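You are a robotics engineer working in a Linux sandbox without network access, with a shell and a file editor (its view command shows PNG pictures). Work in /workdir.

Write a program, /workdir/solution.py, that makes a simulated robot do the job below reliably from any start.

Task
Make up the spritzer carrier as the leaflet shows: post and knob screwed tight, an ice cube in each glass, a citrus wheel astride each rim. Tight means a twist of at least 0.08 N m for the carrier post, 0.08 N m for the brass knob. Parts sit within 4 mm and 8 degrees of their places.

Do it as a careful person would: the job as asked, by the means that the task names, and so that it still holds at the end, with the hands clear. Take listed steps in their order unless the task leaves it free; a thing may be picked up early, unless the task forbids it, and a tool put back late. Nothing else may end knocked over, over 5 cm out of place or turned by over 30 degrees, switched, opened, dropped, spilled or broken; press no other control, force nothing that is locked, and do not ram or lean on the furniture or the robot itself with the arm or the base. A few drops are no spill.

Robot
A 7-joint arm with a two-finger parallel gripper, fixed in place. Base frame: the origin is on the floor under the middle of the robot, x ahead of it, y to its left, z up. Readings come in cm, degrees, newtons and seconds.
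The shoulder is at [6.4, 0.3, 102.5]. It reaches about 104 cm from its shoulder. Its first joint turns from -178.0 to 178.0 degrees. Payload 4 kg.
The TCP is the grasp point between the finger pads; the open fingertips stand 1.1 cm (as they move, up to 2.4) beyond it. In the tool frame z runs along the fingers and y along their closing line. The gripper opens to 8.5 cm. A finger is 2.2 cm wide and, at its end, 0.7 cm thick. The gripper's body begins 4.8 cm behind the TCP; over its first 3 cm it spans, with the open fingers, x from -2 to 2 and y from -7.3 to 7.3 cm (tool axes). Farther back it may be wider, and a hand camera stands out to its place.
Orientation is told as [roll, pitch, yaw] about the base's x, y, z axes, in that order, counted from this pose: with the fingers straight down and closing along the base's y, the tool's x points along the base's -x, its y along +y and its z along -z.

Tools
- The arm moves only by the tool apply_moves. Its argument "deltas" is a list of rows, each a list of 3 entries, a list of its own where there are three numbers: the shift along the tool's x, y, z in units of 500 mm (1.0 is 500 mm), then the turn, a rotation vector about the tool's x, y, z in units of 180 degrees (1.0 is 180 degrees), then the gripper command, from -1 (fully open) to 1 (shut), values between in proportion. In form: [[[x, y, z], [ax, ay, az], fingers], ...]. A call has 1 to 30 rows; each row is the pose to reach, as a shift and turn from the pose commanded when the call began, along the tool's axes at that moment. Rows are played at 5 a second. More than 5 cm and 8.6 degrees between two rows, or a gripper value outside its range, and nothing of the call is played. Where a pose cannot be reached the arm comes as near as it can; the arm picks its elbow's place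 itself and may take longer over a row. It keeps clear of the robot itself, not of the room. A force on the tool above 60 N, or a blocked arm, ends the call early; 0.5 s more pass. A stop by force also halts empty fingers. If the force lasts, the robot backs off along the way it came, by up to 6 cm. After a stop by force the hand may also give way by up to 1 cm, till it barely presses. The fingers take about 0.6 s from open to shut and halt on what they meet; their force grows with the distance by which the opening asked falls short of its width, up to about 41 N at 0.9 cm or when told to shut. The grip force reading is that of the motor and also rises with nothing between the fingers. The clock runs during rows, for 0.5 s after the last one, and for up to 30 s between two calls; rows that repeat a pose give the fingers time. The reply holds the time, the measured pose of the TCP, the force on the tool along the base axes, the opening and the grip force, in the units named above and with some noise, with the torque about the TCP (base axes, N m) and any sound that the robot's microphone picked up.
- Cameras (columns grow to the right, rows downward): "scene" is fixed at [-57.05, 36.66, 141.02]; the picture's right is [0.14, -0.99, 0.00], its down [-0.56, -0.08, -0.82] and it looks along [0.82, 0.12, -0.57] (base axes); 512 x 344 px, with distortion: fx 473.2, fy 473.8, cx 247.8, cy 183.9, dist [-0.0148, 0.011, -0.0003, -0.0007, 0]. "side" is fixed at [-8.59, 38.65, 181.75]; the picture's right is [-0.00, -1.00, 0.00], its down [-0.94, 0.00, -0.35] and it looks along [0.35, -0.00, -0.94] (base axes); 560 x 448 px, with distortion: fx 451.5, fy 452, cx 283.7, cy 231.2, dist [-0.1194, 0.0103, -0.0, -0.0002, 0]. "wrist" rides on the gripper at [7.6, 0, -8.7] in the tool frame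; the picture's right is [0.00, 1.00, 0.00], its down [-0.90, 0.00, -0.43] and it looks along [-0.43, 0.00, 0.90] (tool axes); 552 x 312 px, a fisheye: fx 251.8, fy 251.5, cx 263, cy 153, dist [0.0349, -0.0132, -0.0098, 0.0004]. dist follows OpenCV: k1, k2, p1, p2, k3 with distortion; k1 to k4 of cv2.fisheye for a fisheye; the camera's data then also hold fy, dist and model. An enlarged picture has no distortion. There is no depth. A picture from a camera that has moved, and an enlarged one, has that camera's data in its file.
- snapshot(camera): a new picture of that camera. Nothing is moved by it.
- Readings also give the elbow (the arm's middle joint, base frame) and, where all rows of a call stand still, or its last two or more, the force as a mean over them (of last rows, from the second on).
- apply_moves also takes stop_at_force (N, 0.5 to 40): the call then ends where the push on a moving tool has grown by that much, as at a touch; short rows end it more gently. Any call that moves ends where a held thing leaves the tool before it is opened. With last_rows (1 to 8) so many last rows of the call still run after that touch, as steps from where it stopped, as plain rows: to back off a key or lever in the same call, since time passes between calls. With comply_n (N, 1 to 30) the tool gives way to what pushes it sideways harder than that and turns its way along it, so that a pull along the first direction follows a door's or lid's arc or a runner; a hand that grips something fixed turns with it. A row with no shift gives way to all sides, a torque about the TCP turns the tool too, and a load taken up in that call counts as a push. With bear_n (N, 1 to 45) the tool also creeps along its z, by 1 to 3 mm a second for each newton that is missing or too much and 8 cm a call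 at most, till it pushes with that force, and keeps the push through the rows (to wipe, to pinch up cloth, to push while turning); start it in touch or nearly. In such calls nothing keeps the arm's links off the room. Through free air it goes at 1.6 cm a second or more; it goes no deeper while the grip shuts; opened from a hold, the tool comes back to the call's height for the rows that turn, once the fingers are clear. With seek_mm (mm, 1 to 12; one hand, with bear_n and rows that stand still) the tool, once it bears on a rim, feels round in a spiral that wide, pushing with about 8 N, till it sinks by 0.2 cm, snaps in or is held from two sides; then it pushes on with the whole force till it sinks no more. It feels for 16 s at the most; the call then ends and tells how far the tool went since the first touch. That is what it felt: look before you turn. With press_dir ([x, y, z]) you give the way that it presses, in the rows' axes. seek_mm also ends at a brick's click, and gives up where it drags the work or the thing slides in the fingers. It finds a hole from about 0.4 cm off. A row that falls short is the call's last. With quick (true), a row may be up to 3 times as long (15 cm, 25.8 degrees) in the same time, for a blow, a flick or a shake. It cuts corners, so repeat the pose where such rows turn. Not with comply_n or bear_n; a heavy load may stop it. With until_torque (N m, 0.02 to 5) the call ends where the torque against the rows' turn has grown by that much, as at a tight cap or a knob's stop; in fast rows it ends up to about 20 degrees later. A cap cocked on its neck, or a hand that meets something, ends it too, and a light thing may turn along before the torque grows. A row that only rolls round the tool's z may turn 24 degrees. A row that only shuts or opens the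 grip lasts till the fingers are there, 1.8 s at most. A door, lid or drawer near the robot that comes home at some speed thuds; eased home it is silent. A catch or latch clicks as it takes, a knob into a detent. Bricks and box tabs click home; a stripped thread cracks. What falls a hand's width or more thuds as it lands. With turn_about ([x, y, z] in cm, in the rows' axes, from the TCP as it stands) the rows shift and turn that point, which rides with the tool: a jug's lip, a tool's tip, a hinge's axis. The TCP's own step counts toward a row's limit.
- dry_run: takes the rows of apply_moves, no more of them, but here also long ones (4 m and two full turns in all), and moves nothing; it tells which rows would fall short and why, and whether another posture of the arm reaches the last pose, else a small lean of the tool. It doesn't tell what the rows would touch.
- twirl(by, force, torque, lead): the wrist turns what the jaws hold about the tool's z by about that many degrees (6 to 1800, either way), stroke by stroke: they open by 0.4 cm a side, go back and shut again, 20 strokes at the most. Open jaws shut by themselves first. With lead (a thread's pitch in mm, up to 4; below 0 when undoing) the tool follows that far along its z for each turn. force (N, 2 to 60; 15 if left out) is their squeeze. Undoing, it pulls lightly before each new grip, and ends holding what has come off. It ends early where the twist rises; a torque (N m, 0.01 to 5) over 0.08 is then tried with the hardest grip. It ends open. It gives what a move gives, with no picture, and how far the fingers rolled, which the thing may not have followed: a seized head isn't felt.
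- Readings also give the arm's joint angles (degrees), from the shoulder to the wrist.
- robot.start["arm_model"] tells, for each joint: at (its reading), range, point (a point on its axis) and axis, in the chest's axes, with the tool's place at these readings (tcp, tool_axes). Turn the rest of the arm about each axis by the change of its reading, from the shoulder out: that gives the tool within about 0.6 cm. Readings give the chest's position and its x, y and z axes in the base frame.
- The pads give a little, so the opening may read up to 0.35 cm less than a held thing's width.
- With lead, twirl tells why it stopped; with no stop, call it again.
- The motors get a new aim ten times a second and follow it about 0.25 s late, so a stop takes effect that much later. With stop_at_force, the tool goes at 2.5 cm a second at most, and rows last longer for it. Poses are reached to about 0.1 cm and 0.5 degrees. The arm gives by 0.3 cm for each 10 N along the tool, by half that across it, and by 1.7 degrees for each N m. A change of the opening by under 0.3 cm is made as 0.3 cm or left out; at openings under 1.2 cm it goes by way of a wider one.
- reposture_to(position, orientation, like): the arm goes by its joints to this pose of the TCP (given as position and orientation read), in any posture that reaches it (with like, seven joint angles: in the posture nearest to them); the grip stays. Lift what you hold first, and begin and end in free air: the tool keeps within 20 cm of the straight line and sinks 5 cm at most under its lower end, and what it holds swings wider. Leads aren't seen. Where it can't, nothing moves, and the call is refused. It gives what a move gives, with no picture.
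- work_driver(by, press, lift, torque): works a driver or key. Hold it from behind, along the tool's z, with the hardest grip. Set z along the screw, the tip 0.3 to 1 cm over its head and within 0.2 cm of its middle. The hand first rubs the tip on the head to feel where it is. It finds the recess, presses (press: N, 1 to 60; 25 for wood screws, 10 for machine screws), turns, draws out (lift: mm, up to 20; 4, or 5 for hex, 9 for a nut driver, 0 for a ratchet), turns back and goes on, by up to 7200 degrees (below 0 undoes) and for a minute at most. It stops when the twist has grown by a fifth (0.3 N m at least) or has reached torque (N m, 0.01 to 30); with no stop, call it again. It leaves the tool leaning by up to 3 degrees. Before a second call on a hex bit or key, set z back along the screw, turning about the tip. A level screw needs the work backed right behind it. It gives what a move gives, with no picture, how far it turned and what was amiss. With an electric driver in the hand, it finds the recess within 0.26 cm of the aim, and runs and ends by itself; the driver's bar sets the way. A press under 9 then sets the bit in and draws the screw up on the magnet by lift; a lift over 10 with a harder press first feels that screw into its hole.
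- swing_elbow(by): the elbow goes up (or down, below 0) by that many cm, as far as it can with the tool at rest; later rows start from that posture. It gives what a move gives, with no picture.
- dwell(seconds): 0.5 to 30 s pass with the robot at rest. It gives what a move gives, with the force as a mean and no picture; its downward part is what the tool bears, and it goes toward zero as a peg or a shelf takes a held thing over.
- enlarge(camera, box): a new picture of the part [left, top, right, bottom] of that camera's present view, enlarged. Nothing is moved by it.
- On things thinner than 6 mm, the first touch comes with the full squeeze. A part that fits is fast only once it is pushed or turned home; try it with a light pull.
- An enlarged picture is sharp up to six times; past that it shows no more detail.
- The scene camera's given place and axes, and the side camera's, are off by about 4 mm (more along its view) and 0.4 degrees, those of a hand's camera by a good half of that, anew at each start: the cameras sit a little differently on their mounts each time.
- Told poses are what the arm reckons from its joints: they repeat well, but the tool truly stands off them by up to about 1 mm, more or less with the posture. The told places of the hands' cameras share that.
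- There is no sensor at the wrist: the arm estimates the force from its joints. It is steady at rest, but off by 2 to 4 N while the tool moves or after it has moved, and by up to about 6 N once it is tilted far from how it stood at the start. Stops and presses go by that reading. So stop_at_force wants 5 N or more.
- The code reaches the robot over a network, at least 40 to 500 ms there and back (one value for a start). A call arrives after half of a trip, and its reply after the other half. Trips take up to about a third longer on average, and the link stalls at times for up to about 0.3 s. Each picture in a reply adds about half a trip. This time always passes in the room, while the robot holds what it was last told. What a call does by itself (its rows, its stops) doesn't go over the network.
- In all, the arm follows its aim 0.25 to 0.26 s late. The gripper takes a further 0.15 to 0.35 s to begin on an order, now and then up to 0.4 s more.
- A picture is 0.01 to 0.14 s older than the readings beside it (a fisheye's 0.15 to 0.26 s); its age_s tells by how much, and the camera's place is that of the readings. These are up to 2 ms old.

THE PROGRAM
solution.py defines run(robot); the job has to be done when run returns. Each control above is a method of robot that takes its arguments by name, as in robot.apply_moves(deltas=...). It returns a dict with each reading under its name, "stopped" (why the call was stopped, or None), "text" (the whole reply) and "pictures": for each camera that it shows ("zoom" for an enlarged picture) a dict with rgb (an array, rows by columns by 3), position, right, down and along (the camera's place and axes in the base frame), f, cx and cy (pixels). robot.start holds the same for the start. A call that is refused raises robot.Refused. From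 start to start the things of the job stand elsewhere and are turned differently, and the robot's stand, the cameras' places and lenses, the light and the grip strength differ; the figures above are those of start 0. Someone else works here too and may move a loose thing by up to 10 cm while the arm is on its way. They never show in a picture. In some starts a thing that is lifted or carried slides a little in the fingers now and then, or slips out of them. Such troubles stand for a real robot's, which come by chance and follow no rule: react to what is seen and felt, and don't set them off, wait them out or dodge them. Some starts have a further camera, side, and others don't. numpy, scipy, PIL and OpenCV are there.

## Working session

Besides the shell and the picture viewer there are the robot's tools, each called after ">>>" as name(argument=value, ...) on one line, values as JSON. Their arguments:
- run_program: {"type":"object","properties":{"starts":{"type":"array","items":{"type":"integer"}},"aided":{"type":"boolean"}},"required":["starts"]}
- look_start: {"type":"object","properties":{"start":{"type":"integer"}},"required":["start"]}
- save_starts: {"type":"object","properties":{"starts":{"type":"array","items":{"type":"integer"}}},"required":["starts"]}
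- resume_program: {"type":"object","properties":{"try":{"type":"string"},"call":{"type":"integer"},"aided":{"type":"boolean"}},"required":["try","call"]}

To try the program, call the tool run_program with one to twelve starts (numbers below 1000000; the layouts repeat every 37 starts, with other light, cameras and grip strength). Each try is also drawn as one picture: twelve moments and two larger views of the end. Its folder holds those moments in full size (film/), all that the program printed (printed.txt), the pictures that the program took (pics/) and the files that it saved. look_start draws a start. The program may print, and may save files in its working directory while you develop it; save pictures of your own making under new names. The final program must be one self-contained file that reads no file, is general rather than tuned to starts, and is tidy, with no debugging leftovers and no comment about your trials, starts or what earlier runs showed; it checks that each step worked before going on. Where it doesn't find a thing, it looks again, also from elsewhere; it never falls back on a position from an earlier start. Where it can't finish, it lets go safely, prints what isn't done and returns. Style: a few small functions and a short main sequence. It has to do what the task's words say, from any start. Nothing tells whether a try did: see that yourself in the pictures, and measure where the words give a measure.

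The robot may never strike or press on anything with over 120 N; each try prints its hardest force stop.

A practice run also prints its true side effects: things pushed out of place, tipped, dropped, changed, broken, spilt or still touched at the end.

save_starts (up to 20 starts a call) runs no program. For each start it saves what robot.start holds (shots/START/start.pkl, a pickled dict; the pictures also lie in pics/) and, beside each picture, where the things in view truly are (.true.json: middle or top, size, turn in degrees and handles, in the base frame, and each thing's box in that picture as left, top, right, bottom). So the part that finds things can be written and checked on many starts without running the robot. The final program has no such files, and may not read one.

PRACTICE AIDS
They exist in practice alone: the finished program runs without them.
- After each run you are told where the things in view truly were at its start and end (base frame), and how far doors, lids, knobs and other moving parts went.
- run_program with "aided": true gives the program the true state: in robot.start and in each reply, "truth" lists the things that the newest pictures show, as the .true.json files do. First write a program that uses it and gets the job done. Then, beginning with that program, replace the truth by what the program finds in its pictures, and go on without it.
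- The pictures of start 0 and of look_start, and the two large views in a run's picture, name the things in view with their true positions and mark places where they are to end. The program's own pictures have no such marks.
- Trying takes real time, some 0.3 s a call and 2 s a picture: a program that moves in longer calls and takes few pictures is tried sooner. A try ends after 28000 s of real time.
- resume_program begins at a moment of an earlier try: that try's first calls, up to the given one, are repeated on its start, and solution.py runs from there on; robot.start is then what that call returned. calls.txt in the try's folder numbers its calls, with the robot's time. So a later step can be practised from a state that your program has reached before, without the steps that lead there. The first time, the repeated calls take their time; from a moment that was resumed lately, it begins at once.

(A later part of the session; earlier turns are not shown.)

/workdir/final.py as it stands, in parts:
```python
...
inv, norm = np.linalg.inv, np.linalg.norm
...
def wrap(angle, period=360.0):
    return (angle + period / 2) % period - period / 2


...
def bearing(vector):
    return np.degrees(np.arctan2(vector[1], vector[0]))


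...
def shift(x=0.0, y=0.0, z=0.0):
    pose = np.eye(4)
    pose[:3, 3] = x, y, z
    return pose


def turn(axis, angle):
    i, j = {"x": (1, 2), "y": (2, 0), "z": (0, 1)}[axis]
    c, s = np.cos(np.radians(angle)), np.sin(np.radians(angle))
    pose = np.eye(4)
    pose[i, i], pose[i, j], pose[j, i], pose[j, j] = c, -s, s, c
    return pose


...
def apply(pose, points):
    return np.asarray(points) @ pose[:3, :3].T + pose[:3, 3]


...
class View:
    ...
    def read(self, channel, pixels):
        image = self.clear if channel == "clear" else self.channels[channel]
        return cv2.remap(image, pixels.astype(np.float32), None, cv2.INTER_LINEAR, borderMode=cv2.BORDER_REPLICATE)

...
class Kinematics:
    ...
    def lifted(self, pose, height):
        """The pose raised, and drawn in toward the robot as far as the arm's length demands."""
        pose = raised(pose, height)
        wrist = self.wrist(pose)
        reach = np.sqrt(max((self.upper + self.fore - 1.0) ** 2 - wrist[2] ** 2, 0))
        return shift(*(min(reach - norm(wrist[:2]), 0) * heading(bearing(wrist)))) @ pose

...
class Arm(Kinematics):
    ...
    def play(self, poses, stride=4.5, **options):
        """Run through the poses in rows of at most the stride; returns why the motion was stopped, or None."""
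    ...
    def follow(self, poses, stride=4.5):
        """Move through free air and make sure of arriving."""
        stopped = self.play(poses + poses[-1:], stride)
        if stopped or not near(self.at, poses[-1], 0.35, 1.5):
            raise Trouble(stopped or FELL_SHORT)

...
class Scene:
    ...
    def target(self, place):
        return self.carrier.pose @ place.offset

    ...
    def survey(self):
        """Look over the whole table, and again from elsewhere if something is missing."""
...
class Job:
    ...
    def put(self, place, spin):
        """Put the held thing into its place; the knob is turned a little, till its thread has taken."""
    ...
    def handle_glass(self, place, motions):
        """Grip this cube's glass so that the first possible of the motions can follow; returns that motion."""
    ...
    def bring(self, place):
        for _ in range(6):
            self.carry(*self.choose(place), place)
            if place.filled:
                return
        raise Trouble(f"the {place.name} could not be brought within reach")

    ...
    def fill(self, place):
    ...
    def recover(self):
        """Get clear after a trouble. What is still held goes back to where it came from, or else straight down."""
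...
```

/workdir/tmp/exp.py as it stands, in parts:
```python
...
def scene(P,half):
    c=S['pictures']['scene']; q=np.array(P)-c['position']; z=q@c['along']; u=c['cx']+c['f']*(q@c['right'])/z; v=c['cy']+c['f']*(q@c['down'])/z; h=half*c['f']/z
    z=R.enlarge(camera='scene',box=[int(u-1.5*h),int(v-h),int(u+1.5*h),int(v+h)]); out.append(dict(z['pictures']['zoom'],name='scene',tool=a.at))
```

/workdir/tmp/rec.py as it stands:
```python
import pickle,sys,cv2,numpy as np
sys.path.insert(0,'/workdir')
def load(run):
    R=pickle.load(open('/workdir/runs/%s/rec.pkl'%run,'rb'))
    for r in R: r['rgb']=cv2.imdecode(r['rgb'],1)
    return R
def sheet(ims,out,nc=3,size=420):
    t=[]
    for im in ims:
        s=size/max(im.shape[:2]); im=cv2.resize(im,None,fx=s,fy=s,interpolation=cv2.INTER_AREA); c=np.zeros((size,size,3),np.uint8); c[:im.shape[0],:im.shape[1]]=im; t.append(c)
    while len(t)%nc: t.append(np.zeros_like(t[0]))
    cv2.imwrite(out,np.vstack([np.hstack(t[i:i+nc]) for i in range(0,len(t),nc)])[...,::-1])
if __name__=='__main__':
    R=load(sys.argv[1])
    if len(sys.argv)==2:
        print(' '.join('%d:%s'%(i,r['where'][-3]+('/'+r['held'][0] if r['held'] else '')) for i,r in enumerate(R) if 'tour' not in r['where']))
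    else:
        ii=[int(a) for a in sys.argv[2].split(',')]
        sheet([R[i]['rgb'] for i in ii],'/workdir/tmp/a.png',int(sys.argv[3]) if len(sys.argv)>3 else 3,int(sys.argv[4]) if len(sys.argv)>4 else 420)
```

```bash
cd /workdir; cat src/e_arm.py; sed -n '/^def plan_handling/,/^def /p' src/d_plan.py; grep -n "^def \|^class \|    def " src/d_plan.py
```

```text
# ---------------------------------------------------------------- the arm

OPEN, DOWNWARD = 8.5, np.diag([-1.0, 1.0, -1.0])
WIDE_VIEW = (0.21, 0.0, 0.74, 0.8)
FELL_SHORT = "the arm fell short"


class Arm(Kinematics):
    """Moves the tool and takes pictures. The load is the skin of what it holds, in the tool frame."""

    def __init__(self, robot):
        super().__init__(robot.start)
        self.robot, self.gap, self.load = robot, OPEN, None
        self.note(robot.start)
        self.lens = robot.start["pictures"]["wrist"]
        self.camera = inv(self.at) @ camera_pose(self.lens)

    def note(self, reply, aim=None):
        """Keep the measured pose, and the commanded one that the next rows count from."""
        self.reply, self.at = reply, shift(*reply["position"])
        self.at[:3, :3] = Rotation.from_euler("xyz", reply["orientation"], degrees=True).as_matrix() @ DOWNWARD
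        reached = aim is not None and not reply.get("stopped") and near(aim, self.at, 0.3, 1.0)
        self.aim = aim @ nudge(0.3 * difference(aim, self.at)) if reached else self.at

    def play(self, poses, stride=4.5, **options):
        """Run through the poses in rows of at most the stride; returns why the motion was stopped, or None."""
        poses = [row for a, b in zip([self.aim] + poses, poses) for row in straight(a, b, stride)]
        for first in range(0, len(poses), 30):
            part = poses[first:first + 30]
            steps = [difference(self.aim, pose) for pose in part]
            fingers = float(np.clip(1 - 2 * self.gap / OPEN, -1, 1))
            rows = [[(step[:3] / 50).tolist(), (step[3:] / 180).tolist(), fingers] for step in steps]
            self.note(self.robot.apply_moves(deltas=rows, **options), part[-1])
            if "left the tool" in (self.reply["stopped"] or ""):
                raise Trouble("the thing has slipped from the fingers")
            if self.reply["stopped"] or not near(self.at, part[-1], 2.0, 5.0):
                return self.reply["stopped"] or FELL_SHORT

    def follow(self, poses, stride=4.5):
        """Move through free air and make sure of arriving."""
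        stopped = self.play(poses + poses[-1:], stride)
        if stopped or not near(self.at, poses[-1], 0.35, 1.5):
            raise Trouble(stopped or FELL_SHORT)

    def move(self, goal, stride=3.0):
        self.follow([goal], stride)

    def feel(self, goal, stride=0.5):
        """Move toward the goal till something is touched; returns how far short of it the tool stands."""
        for _ in range(3):
            before = self.at
            if not self.play([goal], stride, stop_at_force=6) or near(before, self.at, 0.3, 5):
                break
        return norm(self.at[:3, 3] - goal[:3, 3])

    def seek(self):
        """Press down and feel round for a hole."""
        self.play([self.aim] * 3, bear_n=8, seek_mm=6, press_dir=(-self.aim[2, :3]).tolist())

    def reposture(self, goal):
        """Go to the goal by the joints, ending in the elbow-up posture."""
        if self.at[2, 3] < TABLE + 21:
            raise Trouble("the hand is too low to swing round")
        angles = Rotation.from_matrix(goal[:3, :3] @ DOWNWARD).as_euler("xyz", degrees=True)
        self.note(self.robot.reposture_to(position=goal[:3, 3].tolist(), orientation=angles.tolist(),
                                          like=self.joints(goal).tolist()), goal)

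    def raise_elbow(self):
        """Undo the elbow's drift to the side, with the tool at rest."""
        if abs(self.reply["joint angles"][2]) > 40:
            self.note(self.robot.swing_elbow(by=30), self.aim)

    def cross(self, goal, space):
        """Go up and over the things till above the goal; returns the poses that lead down to it."""
        for _ in range(3):
            over, down = space.route(self.aim, goal, self.gap, self.load)
            stopped = self.play(over + over[-1:])
            if stopped not in (None, FELL_SHORT):
                break
            self.raise_elbow()
            if not stopped:
                return down
        raise Trouble(stopped)

    def travel(self, goal, space):
        if near(self.aim, goal, 3, 8):
            self.move(goal, 1.0)
        elif down := self.cross(goal, space):
            self.follow(down)

    def twirl(self):
        """Screw the thing between the fingers on by two turns; tells whether it has become tight."""
        self.note(self.robot.twirl(by=720, force=30, torque=0.2, lead=1.25))
        self.gap = self.reply["finger_gap"]
        return "rose to the torque" in (self.reply["stopped"] or "")

    def grip(self, gap):
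        self.gap = gap
        self.play([self.aim] * 5)

    def pinch(self, gap):
        """Shut the fingers on a thing, and go on shutting if they rebound from their first touch."""
        try:
            self.grip(gap)
        except Trouble:
            self.grip(gap)

    def picture(self, points=None):
        """An enlarged picture round the points, or a wide one of all that the fingers leave in view."""
        size = np.array(self.lens["rgb"].shape[1::-1])
        low, high = size * WIDE_VIEW[:2], size * WIDE_VIEW[2:]
        if points is not None:
            rays = apply(inv(self.at @ self.camera), points)
            aside = norm(rays[:, :2], axis=1, keepdims=True) + 1e-9
            pixels = self.lens["f"] * np.arctan2(aside, rays[:, 2:]) * rays[:, :2] / aside
            middle = (pixels.min(axis=0) + pixels.max(axis=0)) / 2 + [self.lens["cx"], self.lens["cy"]]
            half = np.clip(np.ptp(pixels, axis=0).max() / 2 + 10, 40, size[1] / 2 - 6)
            middle = np.clip(middle, half, size - half)
            low, high = middle - half, middle + half
        picture = self.robot.enlarge(camera="wrist", box=[int(v) for v in (*low, *high)])["pictures"]["zoom"]
        return dict(picture, fingers=[apply(self.at, part) for part in finger_shape(self.reply["finger_gap"])])
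def plan_handling(space, glass, motion):
    """The cheapest grasp on a standing glass that leaves room for a motion, which maps the tool's pose to a path."""
    best = NO_PLAN
    for grasp, spin in product(GRASPS["glass"][:4], range(0, 360, 5)):
        spun = glass @ turn("z", spin)
        tool = spun @ grasp.tool
        if grasp.cost + space.cost([tool], grasp.loose) < best.cost:
            path = [tool, *motion(tool)]
            path += [space.arm.lifted(pose, height) for pose in (tool, path[-1]) for height in (3, 8)]
            best = cheaper(best, Plan(grasp.cost + space.cost(path, grasp.loose), grasp, spun, spun))
    return best
5:class Kinematics:
10:    def __init__(self, start):
16:    def wrist(self, pose):
19:    def joints(self, pose):
27:    def forearm(self, q):
31:    def pose(self, q):
34:    def strain(self, pose):
40:    def lifted(self, pose, height):
47:    def column(self, pose, height):
53:    def between(self, start, goal):
63:def hand_boxes(gap):
77:def box_distance(points, boxes):
82:def rod_distance(points, radius, low, high):
87:def skin(parts, spacing):
102:class Space:
105:    def __init__(self, kinematics, things):
110:    def clearance(self, pose, gap, load=None):
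122:    def cost(self, poses, gap, load=None):
130:    def route(self, start, goal, gap, load=None):
146:def lowest(pose, gap, load=None):
154:class Grasp(namedtuple("Grasp", "height bite width loose lean cost final twist roll", defaults=(0, 0, True, 0, 0))):
160:    def tool(self):
166:def leaning(height, bite, width, loose, leans, **more):
170:def across_flat_wheel(lean):
199:def cheaper(*plans):
203:def best_spin(space, kind, pose, grasp, picking=False):
220:def free_spots(space, kind, area, rest, yaws):
239:def rank_grasps(space, kind, pose, grasps, picking=False):
246:def plan_leg(space, kind, picks, target):
256:def plan_move(space, kind, source, target, area):
274:def plan_shift(space, kind, source, area, rest, suits):
285:def plan_handling(space, glass, motion):
```

```bash
cd /workdir; python3 - <<'E'
import sys; sys.path.insert(0,'tmp')
import rec
ims=[]
for run in ('072_start178','072_start176','072_start172'):
    R=rec.load(run)
    ii=[i for i,r in enumerate(R) if 'shake_ice' in r['where'] and 'look_at_held' in r['where']]
    if not ii: ii=[i for i,r in enumerate(R) if r['held'] and r['held'][0]=='glass' and 'look_at_held' in r['where'] and any(r['filled'][3::3])]
    print(run,ii)
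    ims+=[R[i]['rgb'] for i in (ii[0],ii[len(ii)//2],ii[-1])]
rec.sheet(ims,'tmp/a.png',3,400)
E
```

```text
072_start178 [63, 79, 125, 130, 135, 140, 145, 150, 155, 171, 176, 181, 186, 197, 202, 207]
072_start176 [45, 54, 59, 64, 69, 74, 79, 88]
072_start172 [73, 78, 83, 88, 93]
```

View /workdir/tmp/a.png

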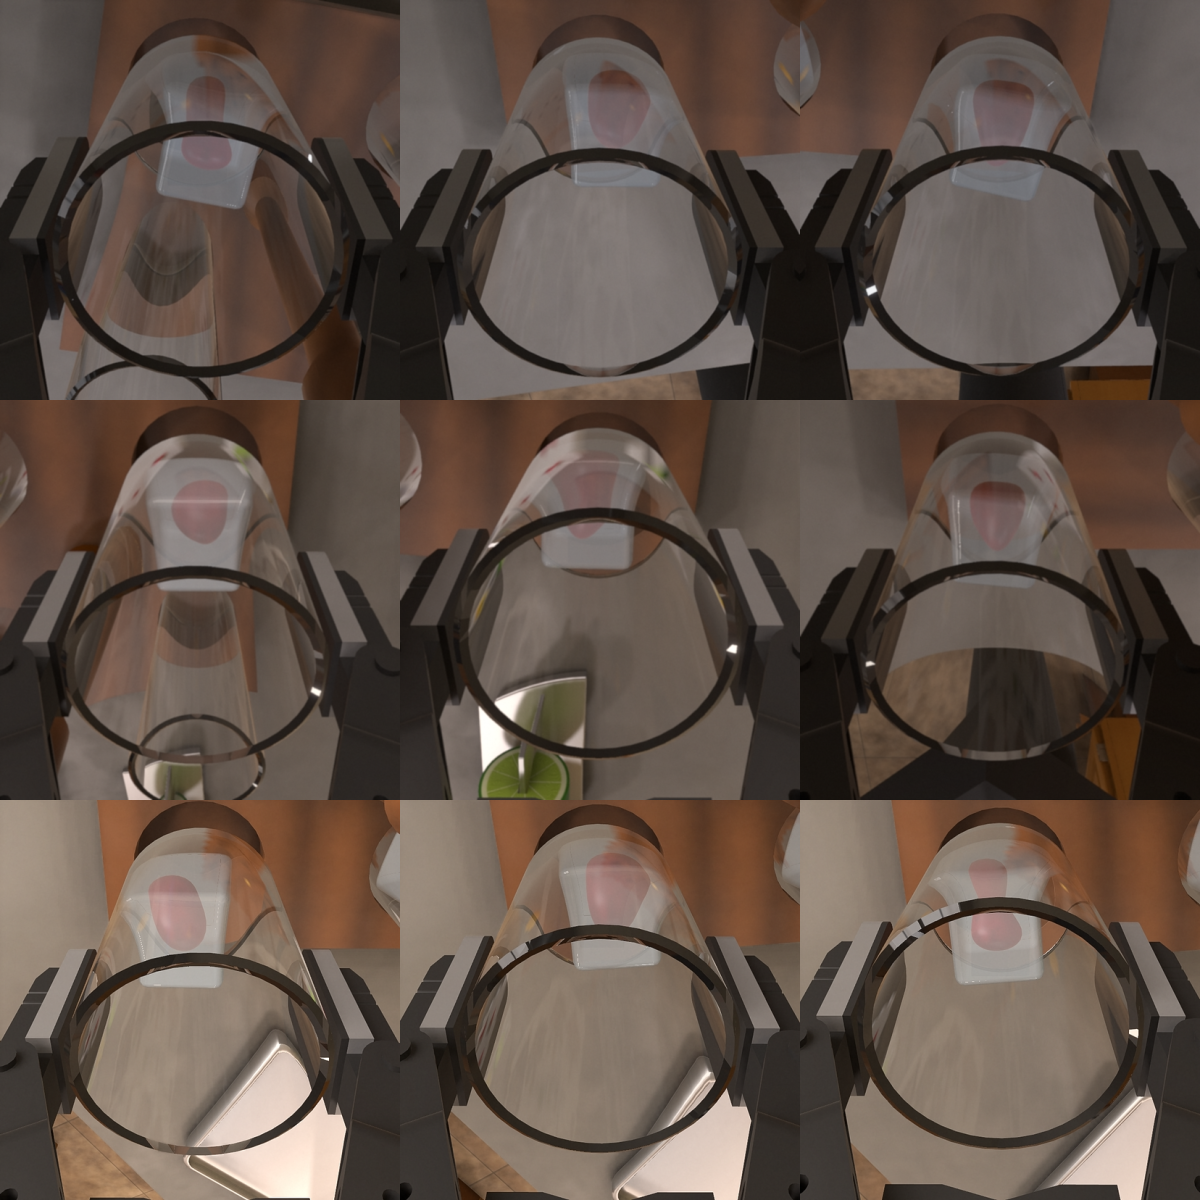

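```bash
cd /workdir; sed -n 1,200p src/d_plan.py
```

```text
# ---------------------------------------------------------------- reach and clearance

class Kinematics:
    """The arm in its elbow-up posture."""
    LOW = np.array([-100, 0, -1, 16, -150, 18, -162])
    HIGH = np.array([110, 120, 1, 140, 150, 113, 162])

    def __init__(self, start):
        points = np.array(start["arm_model"]["point"])
        self.shoulder = np.array(start["chest position"]) + [points[0, 0], points[0, 1], points[1, 2]]
        self.upper, self.fore = norm(points[3] - points[1]), norm(points[5] - points[3])
        self.hand = norm(start["arm_model"]["tcp"] - points[5])

    def wrist(self, pose):
        return pose[:3, 3] - self.hand * pose[:3, 2] - self.shoulder

    def joints(self, pose):
        wrist = self.wrist(pose)
        span = np.clip(norm(wrist), 15, self.upper + self.fore - 1e-3)
        q1, q2 = bearing(wrist), angle_between(wrist, UP) - corner(self.upper, span, self.fore)
        q4 = 180 - corner(self.upper, self.fore, span)
        m = (turn("z", q1) @ turn("y", q2 + q4)).T[:3, :3] @ pose[:3, :3]
        return np.array([q1, q2, 0, q4, -bearing(m[:, 2]), angle_between(m[:, 2], UP), -bearing([m[2, 0], -m[2, 1]])])

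    def forearm(self, q):
        return (shift(*self.shoulder) @ turn("z", q[0]) @ turn("y", q[1]) @ shift(z=self.upper)
                @ turn("y", q[3]) @ shift(z=self.fore))

    def pose(self, q):
        return self.forearm(q) @ turn("z", -q[4]) @ turn("y", q[5]) @ turn("z", 180 - q[6]) @ shift(z=self.hand)

    def strain(self, pose):
        """Zero for an easy posture, more near a joint's limit, infinite beyond it."""
        q = self.joints(pose)
        room = np.delete(np.minimum(q - self.LOW, self.HIGH - q), 2)
        return np.inf if room.min() < 0 else (np.maximum(1 - room / [10, 12, 8, 20, 8, 25], 0) ** 2).sum()

    def lifted(self, pose, height):
        """The pose raised, and drawn in toward the robot as far as the arm's length demands."""
        pose = raised(pose, height)
        wrist = self.wrist(pose)
        reach = np.sqrt(max((self.upper + self.fore - 1.0) ** 2 - wrist[2] ** 2, 0))
        return shift(*(min(reach - norm(wrist[:2]), 0) * heading(bearing(wrist)))) @ pose

    def column(self, pose, height):
        """The pose and those above it, a row apart; the hand leans away where a joint is at its end."""
        above = [self.lifted(pose, h) for h in np.linspace(0, height, max(int(height / 2.5 + 1.9), 1))[1:]]
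        low, high = np.minimum(self.LOW, self.joints(pose)), np.maximum(self.HIGH, self.joints(pose))
        return [pose] + [self.pose(np.clip(self.joints(p), low, high)) for p in above]

    def between(self, start, goal):
        """Poses from start to goal along a straight line in the joints, each a row apart."""
        a, b = self.joints(start), self.joints(goal)
        fine = [self.pose(a + (b - a) * t) for t in np.linspace(0, 1, 9)]
        steps = abs(np.array([difference(p, q) for p, q in zip(fine, fine[1:])]))
        count = int(8 * max(norm(steps[:, :3], axis=1).max() / 4, norm(steps[:, 3:], axis=1).max() / 7)) + 1
        return [self.pose(a + (b - a) * k / count) for k in range(1, count)] + [goal]


@cache
def hand_boxes(gap):
    """The hand's half at y > 0 as boxes (x, y and z ranges) in the tool frame."""
    y, z = gap / 2, finger_tip(gap)
    link = np.linspace((y + 3.1, z - 4.6), (6.1 + 0.08 * gap, -5.8 - 0.28 * gap), 4)
    return np.array([[(-1.1, 1.1), (y, y + 0.7), (z - 3.8, z)],
                     [(-0.8, 0.8), (y, y + 1.3), (z - 3.8, z - 0.7)],
                     [(-2.0, 2.0), (y, y + 2.0), (-8.3, z - 3.7)],
                     *([(-1.4, 1.4), (y, out), (low - 1.4, low)] for out, low in link),
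                     [(-2.0, 2.0), (-4.0, 4.0), (-10.0, -6.0)],
                     [(-5.6, -3.3), (-1.8, 1.8), (-12.0, -8.2)],
                     [(3.5, 9.8), (-1.6, 1.6), (-12.3, -8.3)],
                     [(3.5, 7.7), (-4.6, 4.6), (-17.5, -13.5)]])


def box_distance(points, boxes):
    beyond = abs(points[:, None] - boxes.mean(axis=2)) - np.ptp(boxes, axis=2) / 2
    return (norm(np.maximum(beyond, 0), axis=2) + np.minimum(beyond.max(axis=2), 0)).min(initial=np.inf)


def rod_distance(points, radius, low, high):
    beyond = np.c_[np.hypot(points[:, 0], points[:, 1]) - radius, np.maximum(low - points[:, 2], points[:, 2] - high)]
    return (norm(np.maximum(beyond, 0), axis=1) + np.minimum(beyond.max(axis=1), 0)).min(initial=np.inf)


def skin(parts, spacing):
    """Points spread over the surface of a shape."""
    points = []
    for part in parts:
        for triangle in part[ConvexHull(part).simplices]:
            n = int(norm(triangle - np.roll(triangle, 1, axis=0), axis=1).max() / spacing) + 1
            points.append(np.array([(i, j, n - i - j) for i in range(n + 1) for j in range(n + 1 - i)]) / n @ triangle)
    points = np.vstack(points)
    return points[np.unique(np.round(points / spacing), axis=0, return_index=True)[1]]


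SKINS = {kind: skin(parts, {"leaflet": 2.0, "carrier": 1.2, "dish": 1.2}.get(kind, 0.7))
         for kind, parts in SHAPES.items()}


class Space:
    """What stands on the table, as the arm has to keep clear of it."""

    def __init__(self, kinematics, things):
        self.arm = kinematics
        self.points = np.vstack([apply(thing.pose, SKINS[thing.kind]) for thing in things])
        self.tree = KDTree(self.points)

    def clearance(self, pose, gap, load=None):
        """The least distance of hand, forearm and load (points in the tool frame) from the things."""
        points = apply(inv(pose), self.points)
        tall = self.points[self.points[:, 2] > TABLE + 12]
        least = min(rod_distance(points, 3.75, -14, -8.3), rod_distance(points, 4.7, -self.arm.hand - 5, -14),
                    rod_distance(apply(inv(self.arm.forearm(self.arm.joints(pose))), tall), 6.5, -self.arm.fore, 5))
        points = points[norm(points - [0, 0, -4], axis=1) < 21]
        if load is not None:
            least = min(least, self.tree.query(apply(pose, load), distance_upper_bound=4)[0].min() - 0.5)
        points[:, 1] = abs(points[:, 1])
        return min(least, box_distance(points, hand_boxes(gap)))

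    def cost(self, poses, gap, load=None):
        """How ill the hand fits at these poses, of which the first is the lowest; infinite where it doesn't."""
        strain = max(self.arm.strain(pose) for pose in poses)
        if strain == np.inf or lowest(poses[0], gap) < TABLE + 0.15:
            return np.inf
        least = min(self.clearance(pose, gap, load if k > 1 else None) for k, pose in enumerate(poses))
        return np.inf if least < 0.25 else strain + 2 * max(1 / least - 0.4, 0)

    def route(self, start, goal, gap, load=None):
        """The poses that lead up and over the things, and those that lead down again. A load is carried low."""
        routes = []
        for level in (10.5, 13, 16.5) * (load is not None) + (21.5, 26, 31):
            up, down = (self.arm.column(pose, TABLE + level - lowest(pose, gap, load)) for pose in (start, goal))
            over = self.arm.between(up[-1], down[-1])
            room = min(min(self.clearance(pose, gap, load), lowest(pose, gap, load) - TABLE - 7) for pose in over)
            routes.append((room, up[1:] + over, down[-2::-1]))
            if room > 2.5:
                break
        room, over, down = max(routes, key=lambda route: route[0])
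        if room < 0.8:
            raise Trouble("no clear way for the arm")
        return over, down


def lowest(pose, gap, load=None):
    corners = np.vstack([box(*ranges) for ranges in hand_boxes(gap)])
    points = [corners, corners * [1, -1, 1], rings((4.7, -14), (4.7, -36), n=12)] + ([] if load is None else [load])
    return apply(pose, np.vstack(points))[:, 2].min()


# ---------------------------------------------------------------- grasps

class Grasp(namedtuple("Grasp", "height bite width loose lean cost final twist roll", defaults=(0, 0, True, 0, 0))):
    """A way to hold a thing: where on its axis, how far the finger tips reach past that, its width there,
    the opening that frees it, the fingers' lean against its axis, their twist about it and their own roll.
    Only a final grasp puts a thing into its place; the others set it up or bring it within reach."""

    @property
    def tool(self):
        """The tool's pose in the thing's frame."""
        axes = hand(self.twist, self.lean) @ turn("z", self.roll)
        return shift(z=self.height) @ axes @ shift(z=self.bite - finger_tip(self.width))


def leaning(height, bite, width, loose, leans, **more):
    return [Grasp(height, bite, width, loose, lean, min(abs(lean) / 12, 3), **more) for lean in leans]


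def across_flat_wheel(lean):
    """The fingers span the wheel, with their lower corners just off the table and a little past the hub."""
    sin, cos = abs(np.sin(np.radians(lean))), np.cos(np.radians(lean))
    bite = (0.2 - 1.1 * cos) / sin
    return Grasp(bite * cos - 0.8 * sin, bite, 4.76, 5.8, lean, 3, False, 90)


FROM_ABOVE = {"post": Grasp(11.0, 1.7, 2.54, 4.6), "knob": Grasp(2.2, 1.2, 3.74, 5.6)}
GRASPS = {
    "post": [Grasp(height, bite, width, width + 1.1, lean * sign, cost, final=sign < 0)
             for height, bite, width, cost, leans in ((6.5, 0.5, 1.76, 0, (50, 60, 42, 70, 80, 90)),
                                                      (10.8, 0.5, 2.54, 1, (50, 70, 90)), (4.2, 0.5, 1.76, 1, (70, 90)),
                                                      (6.5, 0.25, 1.76, 2, (90,)))
             for lean in leans for sign in (1, -1)] + [FROM_ABOVE["post"]],
    "knob": [FROM_ABOVE["knob"]] + leaning(2.2, 0.7, 3.74, 4.8, (10, 20, 30, 40, 55, 70, -40, -55, -70), final=False),
    "glass": leaning(6.7, 1.7, 5.8, 7.6, (0, 5, 10, 20, 30, 40))
             + leaning(5.8, 1.0, 5.8, 7.0, (55, 70, 88, -55, -70, -88), final=False),
    "cube": leaning(2.35, 0.45, 2.8, 4.2, (0, 5, -5, 10, -10, 16)),
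    "wheel": leaning(1.6, 0.6, 0.8, 2.6, (0, 5, 10, -8, 16, -16, 22))
             + leaning(1.2, 0.5, 0.8, 2.6, (55, -55), final=False)
             + [across_flat_wheel(lean) for lean in (50, -50, 62, -62, 74, -74)]
             + [Grasp(0, 0.2, 4.76, 5.8, lean, 5, False, 90, roll) for lean in (90, -90) for roll in range(0, 360, 20)],
}
SYMMETRY = {"carrier": 90, "post": 10, "knob": 15, "glass": 15, "cube": 90, "wheel": 180}
STAND_OFF, DETOUR_COST, GOOD_ENOUGH = 9.0, 1.0, 4.0
Plan = namedtuple("Plan", "cost grasp source target")
NO_PLAN = Plan(np.inf, None, None, None)


def cheaper(*plans):
    return min(plans, key=lambda plan: plan.cost)
```

```bash
cd /workdir; cat build.sh; cat > tmp/exp_shake.py <<'E'
import sys,pickle
np.set_printoptions(precision=2,suppress=True,linewidth=200,sign=' ')
def rel(job,c0):
    T=job.arm.robot.enlarge(camera='wrist',box=[200,60,320,180])['truth']
    f=lambda k:min((t for t in T if t['name'].split()[-1]==k),key=lambda t:norm(np.array(t['centre'])[:2]-c0[:2]))
    g,c=f('glass'),f('cube')
    return np.array(c['centre'])-g['centre'],g['tilt'],c['yaw']
def run(robot):
    job=Job(robot); scene,arm=job.scene,job.arm
    scene.survey(); out=[]
    G=sorted([p for p in scene.places if p.kind=='glass'],key=lambda p:-norm(scene.target(p)[:3,3]-arm.shoulder))
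    for seat in (G[0],G[3]):
        place=next(p for p in scene.places if p.kind=='cube' and p.pocket==seat.pocket)
        try:
            job.fill(seat); job.bring(place)
            job.handle_glass(place,[lambda tool:[arm.lifted(tool,4.25)]])
            base=arm.lifted(arm.aim,4.25); arm.follow([base],1.0)
            o,_,_=rel(job,base[:3,3])
            for tilt,jerk,quick in SETTINGS:
              for rep in range(4):
                d=bearing(-o)+(20 if rep%2 else -20) if norm(o[:2])>0.12 else 100*rep+tilt*20
                hinge=shift(*base[:3,3])@turn('z',d)
                steps=[(s,-s*jerk/2) for s in (0.35,0.65,0.85,0.95,1,1)]+[(1,jerk/2),(1,-jerk/2),(1,-jerk/2)]*2+[(s,-s*jerk/2) for s in (0.8,0.4,0,0)]
                path=[hinge@shift(j)@turn('y',s*tilt)@inv(hinge)@base for s,j in steps]
                t0=arm.reply['time']
                arm.play(path,**({'quick':True} if quick else {}))
                n,gt,yaw=rel(job,base[:3,3]); m=apply(turn('z',-d),n-o)
                out.append((tilt,jerk,quick,seat is G[0],wrap(d-bearing(base[:3,3]-arm.shoulder)),m[0],m[1],norm(n[:2]),gt,yaw,arm.reply['time']-t0)); o=n
            job.put(seat,turn('z',bearing((inv(scene.target(seat))@job.held.pose)[:,0])))
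        except Trouble as e: print('trouble',e); job.recover()
    pickle.dump(out,open('out.pkl','wb'))
    for s in SETTINGS: print(s,' '.join('%.2f%s'%(r[5],'!' if r[7]>0.6 else '') for r in out if r[:3]==s))
SETTINGS=[(12,1,0),(10,2,0),(9,2,0),(9,3,0),(8,3,0),(7,3,0),(7,4,0),(5,4,0),(7,2,1),(5,3,1)]
E
cat final.py tmp/exp_shake.py > solution.py
```

```text
#!/bin/sh
cd /workdir; cat src/?_*.py > final.py
if [ "$1" = final ]; then cp final.py solution.py; else cat final.py tmp/dev.py $1 > solution.py; fi
python3 -c "exec(compile(open('solution.py').read(),'s','exec'))" && wc -l final.py
```

>>> run_program(starts=[171,176], aided=true)

```text
start 171: the program ran to its end; ended at 545 s after 278 calls; force stops 0; side effects: none; picture: runs/073_start171/film.png
truly, at the start (base frame, cm): spritzer carrier middle [46.4, 46.4, 76.0], turned 135.0 degrees; spritzer glass middle [21.8, 38.4, 78.2], turned 64.0 degrees; berry ice cube middle [48.1, 22.5, 75.9], turned -54.0 degrees; lime wheel middle [60.7, 31.4, 76.9], turned 56.0 degrees; spritzer glass middle [15.9, 44.7, 78.2], turned 52.0 degrees; berry ice cube middle [52.2, 18.0, 75.9], turned -50.0 degrees; lemon wheel middle [65.0, 28.4, 76.9], turned 56.0 degrees; spritzer glass middle [33.9, 32.3, 78.2], turned -168.0 degrees; berry ice cube middle [52.6, 26.5, 75.9], turned -46.0 degrees; lime wheel middle [69.3, 25.5, 76.9], turned 56.0 degrees; spritzer glass middle [40.6, 72.8, 78.2], turned -28.0 degrees; berry ice cube middle [56.6, 22.1, 75.9], turned -42.0 degrees; lemon wheel middle [73.6, 22.6, 76.9], turned 56.0 degrees; carrier post middle [27.8, 57.1, 75.4], turned -154.0 degrees; brass knob middle [23.2, 64.3, 75.6], turned -70.0 degrees; ice dish middle [52.4, 22.3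, 74.6], turned -48.0 degrees
truly, at the end (base frame, cm): spritzer carrier middle [46.4, 46.4, 76.0], turned 135.0 degrees; spritzer glass middle [21.8, 38.4, 78.2], turned 64.0 degrees; berry ice cube middle [46.4, 38.3, 77.5], turned 47.0 degrees; lime wheel middle [60.7, 31.4, 76.9], turned 56.0 degrees; spritzer glass middle [46.4, 54.0, 79.4], turned -144.0 degrees; berry ice cube middle [46.5, 54.2, 77.5], turned 65.0 degrees; lemon wheel middle [65.0, 28.4, 76.9], turned 56.0 degrees; spritzer glass middle [46.3, 38.8, 79.4], turned -33.0 degrees; berry ice cube middle [52.6, 26.5, 75.9], turned -46.0 degrees; lime wheel middle [69.3, 25.5, 76.9], turned 56.0 degrees; spritzer glass middle [40.6, 72.8, 78.2], turned -28.0 degrees; berry ice cube middle [56.6, 22.1, 75.9], turned -42.0 degrees; lemon wheel middle [73.6, 22.6, 76.9], turned 56.0 degrees; carrier post middle [27.8, 57.1, 75.4], turned -154.0 degrees; brass knob middle [23.2, 64.3, 75.6], turned -70.0 degrees; ice dish middle [52.4, 22.3, 74.6], turned -48.0 degrees
(12, 1, 0) 0.19 0.00 -0.39 0.50 0.22 0.09 0.28 0.20
(10, 2, 0) 0.84! 1.17 1.13! 0.95 0.50 0.99! 1.40! 1.41!
(9, 2, 0) 0.80 0.00 1.21! 1.29! 1.35! 1.08 1.08! 1.28!
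(9, 3, 0) 1.30! 1.42! 1.42! 1.42! 1.34! 1.48! 1.38! 1.25!
(8, 3, 0) 1.40! 1.41! 1.27 1.28! 1.16 1.17! 1.25! 1.30!
(7, 3, 0) 1.42! 1.38! 1.12 1.13! 1.50! 1.50! 1.50! 1.45!
(7, 4, 0) 1.36! 1.31! 1.22! 1.32! 1.40! 1.38! 1.38! 1.32!
(5, 4, 0) 1.28! 1.28! 1.20 1.20! 1.18 1.25! 1.29! 1.22!
(7, 2, 1) 0.14 0.20 0.22 0.83! 0.08 1.11! 0.44 0.22
(5, 3, 1) 1.22! 1.36! 0.50 0.54 0.64! 1.44! 0.94 0.71

start 176: the program ran to its end; ended at 596 s after 278 calls; force stops 0; side effects: none; picture: runs/073_start176/film.png
truly, at the start (base frame, cm): spritzer carrier middle [43.7, 40.2, 76.0], turned -44.0 degrees; spritzer glass middle [36.3, 58.4, 78.2], turned 50.0 degrees; berry ice cube middle [47.7, 14.6, 75.9], turned -50.0 degrees; lime wheel middle [62.0, 26.4, 76.9], turned 50.0 degrees; spritzer glass middle [12.2, 57.6, 78.2], turned -34.0 degrees; berry ice cube middle [52.0, 10.4, 75.9], turned -46.0 degrees; lemon wheel middle [66.0, 23.0, 76.9], turned 50.0 degrees; spritzer glass middle [32.7, 29.0, 78.2], turned 6.0 degrees; berry ice cube middle [51.9, 18.9, 75.9], turned -42.0 degrees; lime wheel middle [69.9, 19.7, 76.9], turned 50.0 degrees; spritzer glass middle [26.1, 65.2, 78.2], turned 111.0 degrees; berry ice cube middle [56.2, 14.7, 75.9], turned -38.0 degrees; lemon wheel middle [73.9, 16.3, 76.9], turned 50.0 degrees; carrier post middle [27.2, 43.5, 75.4], turned 45.0 degrees; brass knob middle [24.0, 55.3, 75.6], turned 77.0 degrees; ice dish middle [52.0, 14.6, 74.6], turned -44.0 degrees
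truly, at the end (base frame, cm): spritzer carrier middle [43.7, 40.2, 76.0], turned -44.0 degrees; spritzer glass middle [36.3, 58.4, 78.2], turned 50.0 degrees; berry ice cube middle [47.7, 14.6, 75.9], turned -50.0 degrees; lime wheel middle [62.0, 26.4, 76.9], turned 50.0 degrees; spritzer glass middle [43.6, 47.8, 79.4], turned 101.0 degrees; berry ice cube middle [44.1, 31.9, 77.5], turned -64.0 degrees; lemon wheel middle [66.0, 23.0, 76.9], turned 50.0 degrees; spritzer glass middle [43.8, 32.6, 79.4], turned 142.0 degrees; berry ice cube middle [51.9, 18.9, 75.9], turned -42.0 degrees; lime wheel middle [69.9, 19.7, 76.9], turned 50.0 degrees; spritzer glass middle [26.1, 65.2, 78.2], turned 111.0 degrees; berry ice cube middle [43.1, 47.3, 77.5], turned 50.0 degrees; lemon wheel middle [73.9, 16.3, 76.9], turned 50.0 degrees; carrier post middle [27.2, 43.5, 75.4], turned 45.0 degrees; brass knob middle [24.0, 55.3, 75.6], turned 77.0 degrees; ice dish middle [52.0, 14.6, 74.6], turned -44.0 degrees
(12, 1, 0) 0.22 0.14 0.44 0.80 0.94! 0.16 0.29 0.10
(10, 2, 0) 1.14! 1.08 1.17! 1.21! 0.89! 1.06! 1.10 1.10!
(9, 2, 0) 0.41 0.99! 1.35! 0.56 1.10 1.10! 1.20! 0.30
(9, 3, 0) 0.94! 1.34! 1.21! 1.17! 0.92! 1.18 1.27! 1.20
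(8, 3, 0) 1.17! 1.26! 1.19! 1.13 1.28! 1.35! 1.42! 1.28
(7, 3, 0) 1.20! 1.34! 1.17! 1.25! 0.67 0.85! 1.17! 1.34!
(7, 4, 0) 1.25! 1.25! 1.29! 1.32! 1.33! 1.29! 1.24! 1.22!
(5, 4, 0) 1.38! 1.21! 1.26! 1.24! 1.09 1.14! 1.17! 1.14!
(7, 2, 1) 0.20 1.00! 1.03 1.08! 0.00! 0.17 0.09 0.63
(5, 3, 1) 1.20! 1.25! 1.12 1.11! 1.04! 0.81 0.73 1.08!
```

```bash
cd /workdir; sed -i 's/^SETTINGS=.*/SETTINGS=[(10,1.5,0),(8,2,0),(7,2,0),(6,2,0),(6,2.5,0),(5,2.5,0),(5,3,0),(4,3,0),(3,3,0),(3,4,0),(2,4,0),(1,4,0),(0,4,0)]/; s/(1,-jerk\/2),(1,-jerk\/2)\]\*2/(1,-jerk\/2),(1,-jerk\/2)]*1/; s/for rep in range(4)/for rep in range(6)/' tmp/exp_shake.py; sed -i "s/print(s,' '.join('%.2f%s'%(r\[5\],'!' if r\[7\]>0.6 else '')/print(s,' '.join('%.2f%s@%d'%(r[5],'!' if r[7]>0.6 else '',r[4]\/10)/" tmp/exp_shake.py; tail -3 tmp/exp_shake.py; cat final.py tmp/exp_shake.py > solution.py
```

```text
    pickle.dump(out,open('out.pkl','wb'))
    for s in SETTINGS: print(s,' '.join('%.2f%s@%d'%(r[5],'!' if r[7]>0.6 else '',r[4]/10) for r in out if r[:3]==s))
SETTINGS=[(10,1.5,0),(8,2,0),(7,2,0),(6,2,0),(6,2.5,0),(5,2.5,0),(5,3,0),(4,3,0),(3,3,0),(3,4,0),(2,4,0),(1,4,0),(0,4,0)]
```

>>> run_program(starts=[171,176], aided=true)

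```text
start 171: the program ran to its end; ended at 770 s after 432 calls; force stops 0; side effects: none; picture: runs/074_start171/film.png
truly, at the start (base frame, cm): spritzer carrier middle [46.4, 46.4, 76.0], turned 135.0 degrees; spritzer glass middle [21.8, 38.4, 78.2], turned 64.0 degrees; berry ice cube middle [48.1, 22.5, 75.9], turned -54.0 degrees; lime wheel middle [60.7, 31.4, 76.9], turned 56.0 degrees; spritzer glass middle [15.9, 44.7, 78.2], turned 52.0 degrees; berry ice cube middle [52.2, 18.0, 75.9], turned -50.0 degrees; lemon wheel middle [65.0, 28.4, 76.9], turned 56.0 degrees; spritzer glass middle [33.9, 32.3, 78.2], turned -168.0 degrees; berry ice cube middle [52.6, 26.5, 75.9], turned -46.0 degrees; lime wheel middle [69.3, 25.5, 76.9], turned 56.0 degrees; spritzer glass middle [40.6, 72.8, 78.2], turned -28.0 degrees; berry ice cube middle [56.6, 22.1, 75.9], turned -42.0 degrees; lemon wheel middle [73.6, 22.6, 76.9], turned 56.0 degrees; carrier post middle [27.8, 57.1, 75.4], turned -154.0 degrees; brass knob middle [23.2, 64.3, 75.6], turned -70.0 degrees; ice dish middle [52.4, 22.3, 74.6], turned -48.0 degrees
truly, at the end (base frame, cm): spritzer carrier middle [46.4, 46.4, 76.0], turned 135.0 degrees; spritzer glass middle [21.8, 38.4, 78.2], turned 64.0 degrees; berry ice cube middle [48.1, 22.5, 75.9], turned -54.0 degrees; lime wheel middle [60.7, 31.4, 76.9], turned 56.0 degrees; spritzer glass middle [46.3, 54.1, 79.4], turned -144.0 degrees; berry ice cube middle [46.2, 38.8, 77.5], turned -48.0 degrees; lemon wheel middle [65.0, 28.4, 76.9], turned 56.0 degrees; spritzer glass middle [46.3, 38.8, 79.4], turned -34.0 degrees; berry ice cube middle [52.6, 26.5, 75.9], turned -46.0 degrees; lime wheel middle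 [69.3, 25.5, 76.9], turned 56.0 degrees; spritzer glass middle [40.6, 72.8, 78.2], turned -28.0 degrees; berry ice cube middle [46.9, 53.8, 77.5], turned 72.0 degrees; lemon wheel middle [73.6, 22.6, 76.9], turned 56.0 degrees; carrier post middle [27.8, 57.1, 75.4], turned -154.0 degrees; brass knob middle [23.2, 64.3, 75.6], turned -70.0 degrees; ice dish middle [52.4, 22.3, 74.6], turned -48.0 degrees
(10, 1.5, 0) 0.92@-9 1.00@9 0.14@-9 0.59@-4 0.03@10 0.78@17 0.72@5 0.05@-10 0.22@-15 1.06!@-9 0.00!@7 0.09!@11
(8, 2, 0) -0.28!@-1 0.25@2 -0.22!@-1 0.16@1 0.06@-1 -0.10@1 1.29!@7 0.50@-9 0.85!@17 1.17!@1 0.09@-16 0.10@-12
(7, 2, 0) 0.00@-1 0.20@2 -0.04@-2 0.10@1 -0.04@-2 0.10@1 0.72@-16 1.00!@0 0.07!@17 0.50@-13 0.00@14 0.14@-17
(6, 2, 0) 0.00@-2 -0.05@1 -0.07@0 0.10@1 0.13@-2 0.00@1 0.14@7 0.14@17 0.72!@-8 0.00!@11 0.00!@7 0.09@11
(6, 2.5, 0) 0.00@-2 0.00@1 -0.04@-2 0.02@2 0.02@0 0.00@1 1.16!@7 0.84@-9 0.06@11 -0.00@13 0.63@11 0.29@-5
(5, 2.5, 0) 0.09@-2 0.00@3 0.07@0 0.00@1 0.00@-2 0.04@1 0.63@-15 0.91@3 0.40@-14 0.09@-6 0.70!@9 0.14!@-7
(5, 3, 0) 0.63@4 0.63@-10 0.91!@12 1.36!@-6 0.50@7 0.41@14 1.27!@-11 1.41!@9 0.41@-11 1.00!@-5 0.64@12 0.67@-11
(4, 3, 0) 0.09@-2 0.50@12 0.70@-7 0.78@7 0.14@-9 0.79@-5 1.04!@8 0.09!@-6 1.23!@-11 0.08@8 1.01@4 0.19@-11
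(3, 3, 0) 0.14@9 0.97!@14 0.10@-6 0.00@-2 0.10@-6 0.14@-1 0.50@-15 0.00@3 0.99!@0 0.31@-16 0.40@13 0.91!@-13
(3, 4, 0) 0.92!@-7 1.38!@10 1.34!@-10 1.27!@8 1.27!@-9 1.03@9 1.23!@5 0.76@-11 1.00!@9 1.21!@-6 0.57@11 0.90!@-13
(2, 4, 0) 1.11!@-7 0.49@10 0.00@4 0.99!@8 0.41@-11 0.94!@-6 1.20!@4 0.41@-12 0.85!@16 1.29!@-1 0.70@14 1.02!@-9
(1, 4, 0) 0.14!@6 1.26!@12 0.99@-9 0.58@7 0.84!@-9 1.27!@10 0.39@5 0.93@12 0.94@-7 1.16!@10 0.13@-10 1.20!@-6
(0, 4, 0) 0.00!@-9 1.26!@-5 0.07!@8 1.29!@12 0.07!@-9 1.27!@-4 1.41!@8 0.55@-7 0.73@-12 0.71@8 0.63@-6 0.44@12

start 176: the program ran to its end; ended at 828 s after 429 calls; force stops 0; side effects: none; picture: runs/074_start176/film.png
truly, at the start (base frame, cm): spritzer carrier middle [43.7, 40.2, 76.0], turned -44.0 degrees; spritzer glass middle [36.3, 58.4, 78.2], turned 50.0 degrees; berry ice cube middle [47.7, 14.6, 75.9], turned -50.0 degrees; lime wheel middle [62.0, 26.4, 76.9], turned 50.0 degrees; spritzer glass middle [12.2, 57.6, 78.2], turned -34.0 degrees; berry ice cube middle [52.0, 10.4, 75.9], turned -46.0 degrees; lemon wheel middle [66.0, 23.0, 76.9], turned 50.0 degrees; spritzer glass middle [32.7, 29.0, 78.2], turned 6.0 degrees; berry ice cube middle [51.9, 18.9, 75.9], turned -42.0 degrees; lime wheel middle [69.9, 19.7, 76.9], turned 50.0 degrees; spritzer glass middle [26.1, 65.2, 78.2], turned 111.0 degrees; berry ice cube middle [56.2, 14.7, 75.9], turned -38.0 degrees; lemon wheel middle [73.9, 16.3, 76.9], turned 50.0 degrees; carrier post middle [27.2, 43.5, 75.4], turned 45.0 degrees; brass knob middle [24.0, 55.3, 75.6], turned 77.0 degrees; ice dish middle [52.0, 14.6, 74.6], turned -44.0 degrees
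truly, at the end (base frame, cm): spritzer carrier middle [43.7, 40.2, 76.0], turned -44.0 degrees; spritzer glass middle [36.3, 58.4, 78.2], turned 50.0 degrees; berry ice cube middle [47.7, 14.6, 75.9], turned -50.0 degrees; lime wheel middle [62.0, 26.4, 76.9], turned 50.0 degrees; spritzer glass middle [43.7, 47.9, 79.4], turned 101.0 degrees; berry ice cube middle [43.3, 33.2, 77.5], turned -46.0 degrees; lemon wheel middle [66.0, 23.0, 76.9], turned 50.0 degrees; spritzer glass middle [43.8, 32.6, 79.4], turned 142.0 degrees; berry ice cube middle [51.9, 18.9, 75.9], turned -42.0 degrees; lime wheel middle [69.9, 19.7, 76.9], turned 50.0 degrees; spritzer glass middle [26.1, 65.2, 78.2], turned 111.0 degrees; berry ice cube middle [43.3, 48.2, 77.5], turned 61.0 degrees; lemon wheel middle [73.9, 16.3, 76.9], turned 50.0 degrees; carrier post middle [27.2, 43.5, 75.4], turned 45.0 degrees; brass knob middle [24.0, 55.3, 75.6], turned 77.0 degrees; ice dish middle [52.0, 14.6, 74.6], turned -44.0 degrees
(10, 1.5, 0) 0.13@14 0.20@3 0.14@-1 0.00@8 0.72!@-17 0.13@1 0.82@15 0.98!@-7 1.03@8 0.09@-11 0.95@-15 0.12@3
(8, 2, 0) 0.28@-1 0.71@3 0.22@-16 1.06!@-10 0.05!@6 1.16@10 0.14@0 0.91!@5 0.41@-12 0.13@-6 0.85!@-10 1.28!@10
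(7, 2, 0) 1.03@-8 0.40@10 0.09@1 0.13@5 0.09@-2 0.33@-13 0.08@-7 0.10@-4 1.13!@-8 0.06!@10 0.03@6 0.00@10
(6, 2, 0) 0.01@4 0.00@7 0.10@3 0.08@7 0.00@4 0.00@8 0.10@6 0.00@10 0.12@6 0.70@10 0.80@-9 0.03@8
(6, 2.5, 0) 0.22@1 0.09@10 0.72!@-9 0.85@10 0.18@-2 0.59!@-15 1.03!@5 0.14@-10 1.04@-15 1.10!@3 1.10@-13 1.10!@4
(5, 2.5, 0) 0.81@0 0.00@16 0.91!@12 0.52@-5 0.13@-11 0.27@-17 0.10@-13 1.21!@-8 1.25!@7 0.50@-10 0.09@16 0.50@-13
(5, 3, 0) 0.85!@-2 0.40@15 0.92!@10 1.37!@-7 0.92@8 0.42@-10 0.80@4 1.20!@-11 0.67@6 0.85!@15 1.09@-3 0.73@12
(4, 3, 0) 0.70@13 1.09!@-4 0.53@11 0.80@-14 1.11!@3 0.67@-12 0.70@-3 0.20@14 1.06!@10 0.14!@-7 0.19@-11 0.51@-5
(3, 3, 0) 1.02!@10 1.11@-7 0.89@10 0.36@-7 0.41@-13 0.00@5 0.14@-17 0.35@11 0.49@-10 0.00@-4 0.44@2 0.09@-15
(3, 4, 0) 0.79!@1 1.33!@-16 0.44@0 0.79@5 1.07@-11 1.13!@7 0.81!@14 1.26!@-2 1.24!@15 1.20!@-3 0.40@13 0.61@-14
(2, 4, 0) 1.26!@-9 1.27!@10 1.06@-9 1.05!@6 0.64@-9 0.94!@1 0.80@4 1.13!@-12 0.41@6 0.97!@12 1.12!@-7 1.38!@8
(1, 4, 0) 1.07!@17 1.08@-3 0.45@15 0.79!@-12 0.47@5 0.31@10 1.20@-11 1.08!@6 0.32@-11 0.85@-5 1.17!@10 1.25!@-6
(0, 4, 0) 0.32@-7 0.31@10 0.89!@-7 0.34@11 0.96!@7 0.19@-7 0.09@10 0.31@14 0.85@7 0.14@-7 0.92@-12 1.11!@6
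```

```bash
cd /workdir; python3 - <<'E'
s=open('tmp/exp_shake.py').read()
a=s.index("                steps=["); b=s.index("                n,gt,yaw=")
s=s[:a]+'''                at=lambda s,j,z=0:hinge@shift(j,0,z)@turn('y',s*tilt)@inv(hinge)@base
                t0=arm.reply['time']
                arm.play([at(s,0) for s in (0.3,0.55,0.72,0.84,0.92,0.97,1,1)])
                if jerk==0: robot.dwell(seconds=15)
                elif quick==0: arm.play([at(1,j) for j in (jerk,0,0)*8])
                elif quick==1: arm.play([at(1,0,j) for j in (jerk,0)*12]+[at(1,0)])
                elif quick==2: arm.play([hinge@shift(0,j,0)@inv(hinge)@at(1,0) for j in (jerk,0)*12]+[at(1,0)])
                arm.play([at(s,0) for s in (0.85,0.55,0.2,0,0)])
'''+s[b:]
s=s.replace('range(6)','range(3)')
s=s[:s.index('SETTINGS=[')]+'SETTINGS=[(10,0,0),(12,0,0),(13,0,0),(14,0,0),(15,0,0),(16,0,0),(12,0.5,0),(11,0.7,0),(10,0.8,0),(9,1,0),(8,1.2,0),(11,1,1),(11,1,2),(9,1.5,2),(6,2,2)]\n'
open('tmp/exp_shake.py','w').write(s)
E
cat final.py tmp/exp_shake.py > solution.py
```

```text
(no output)
```

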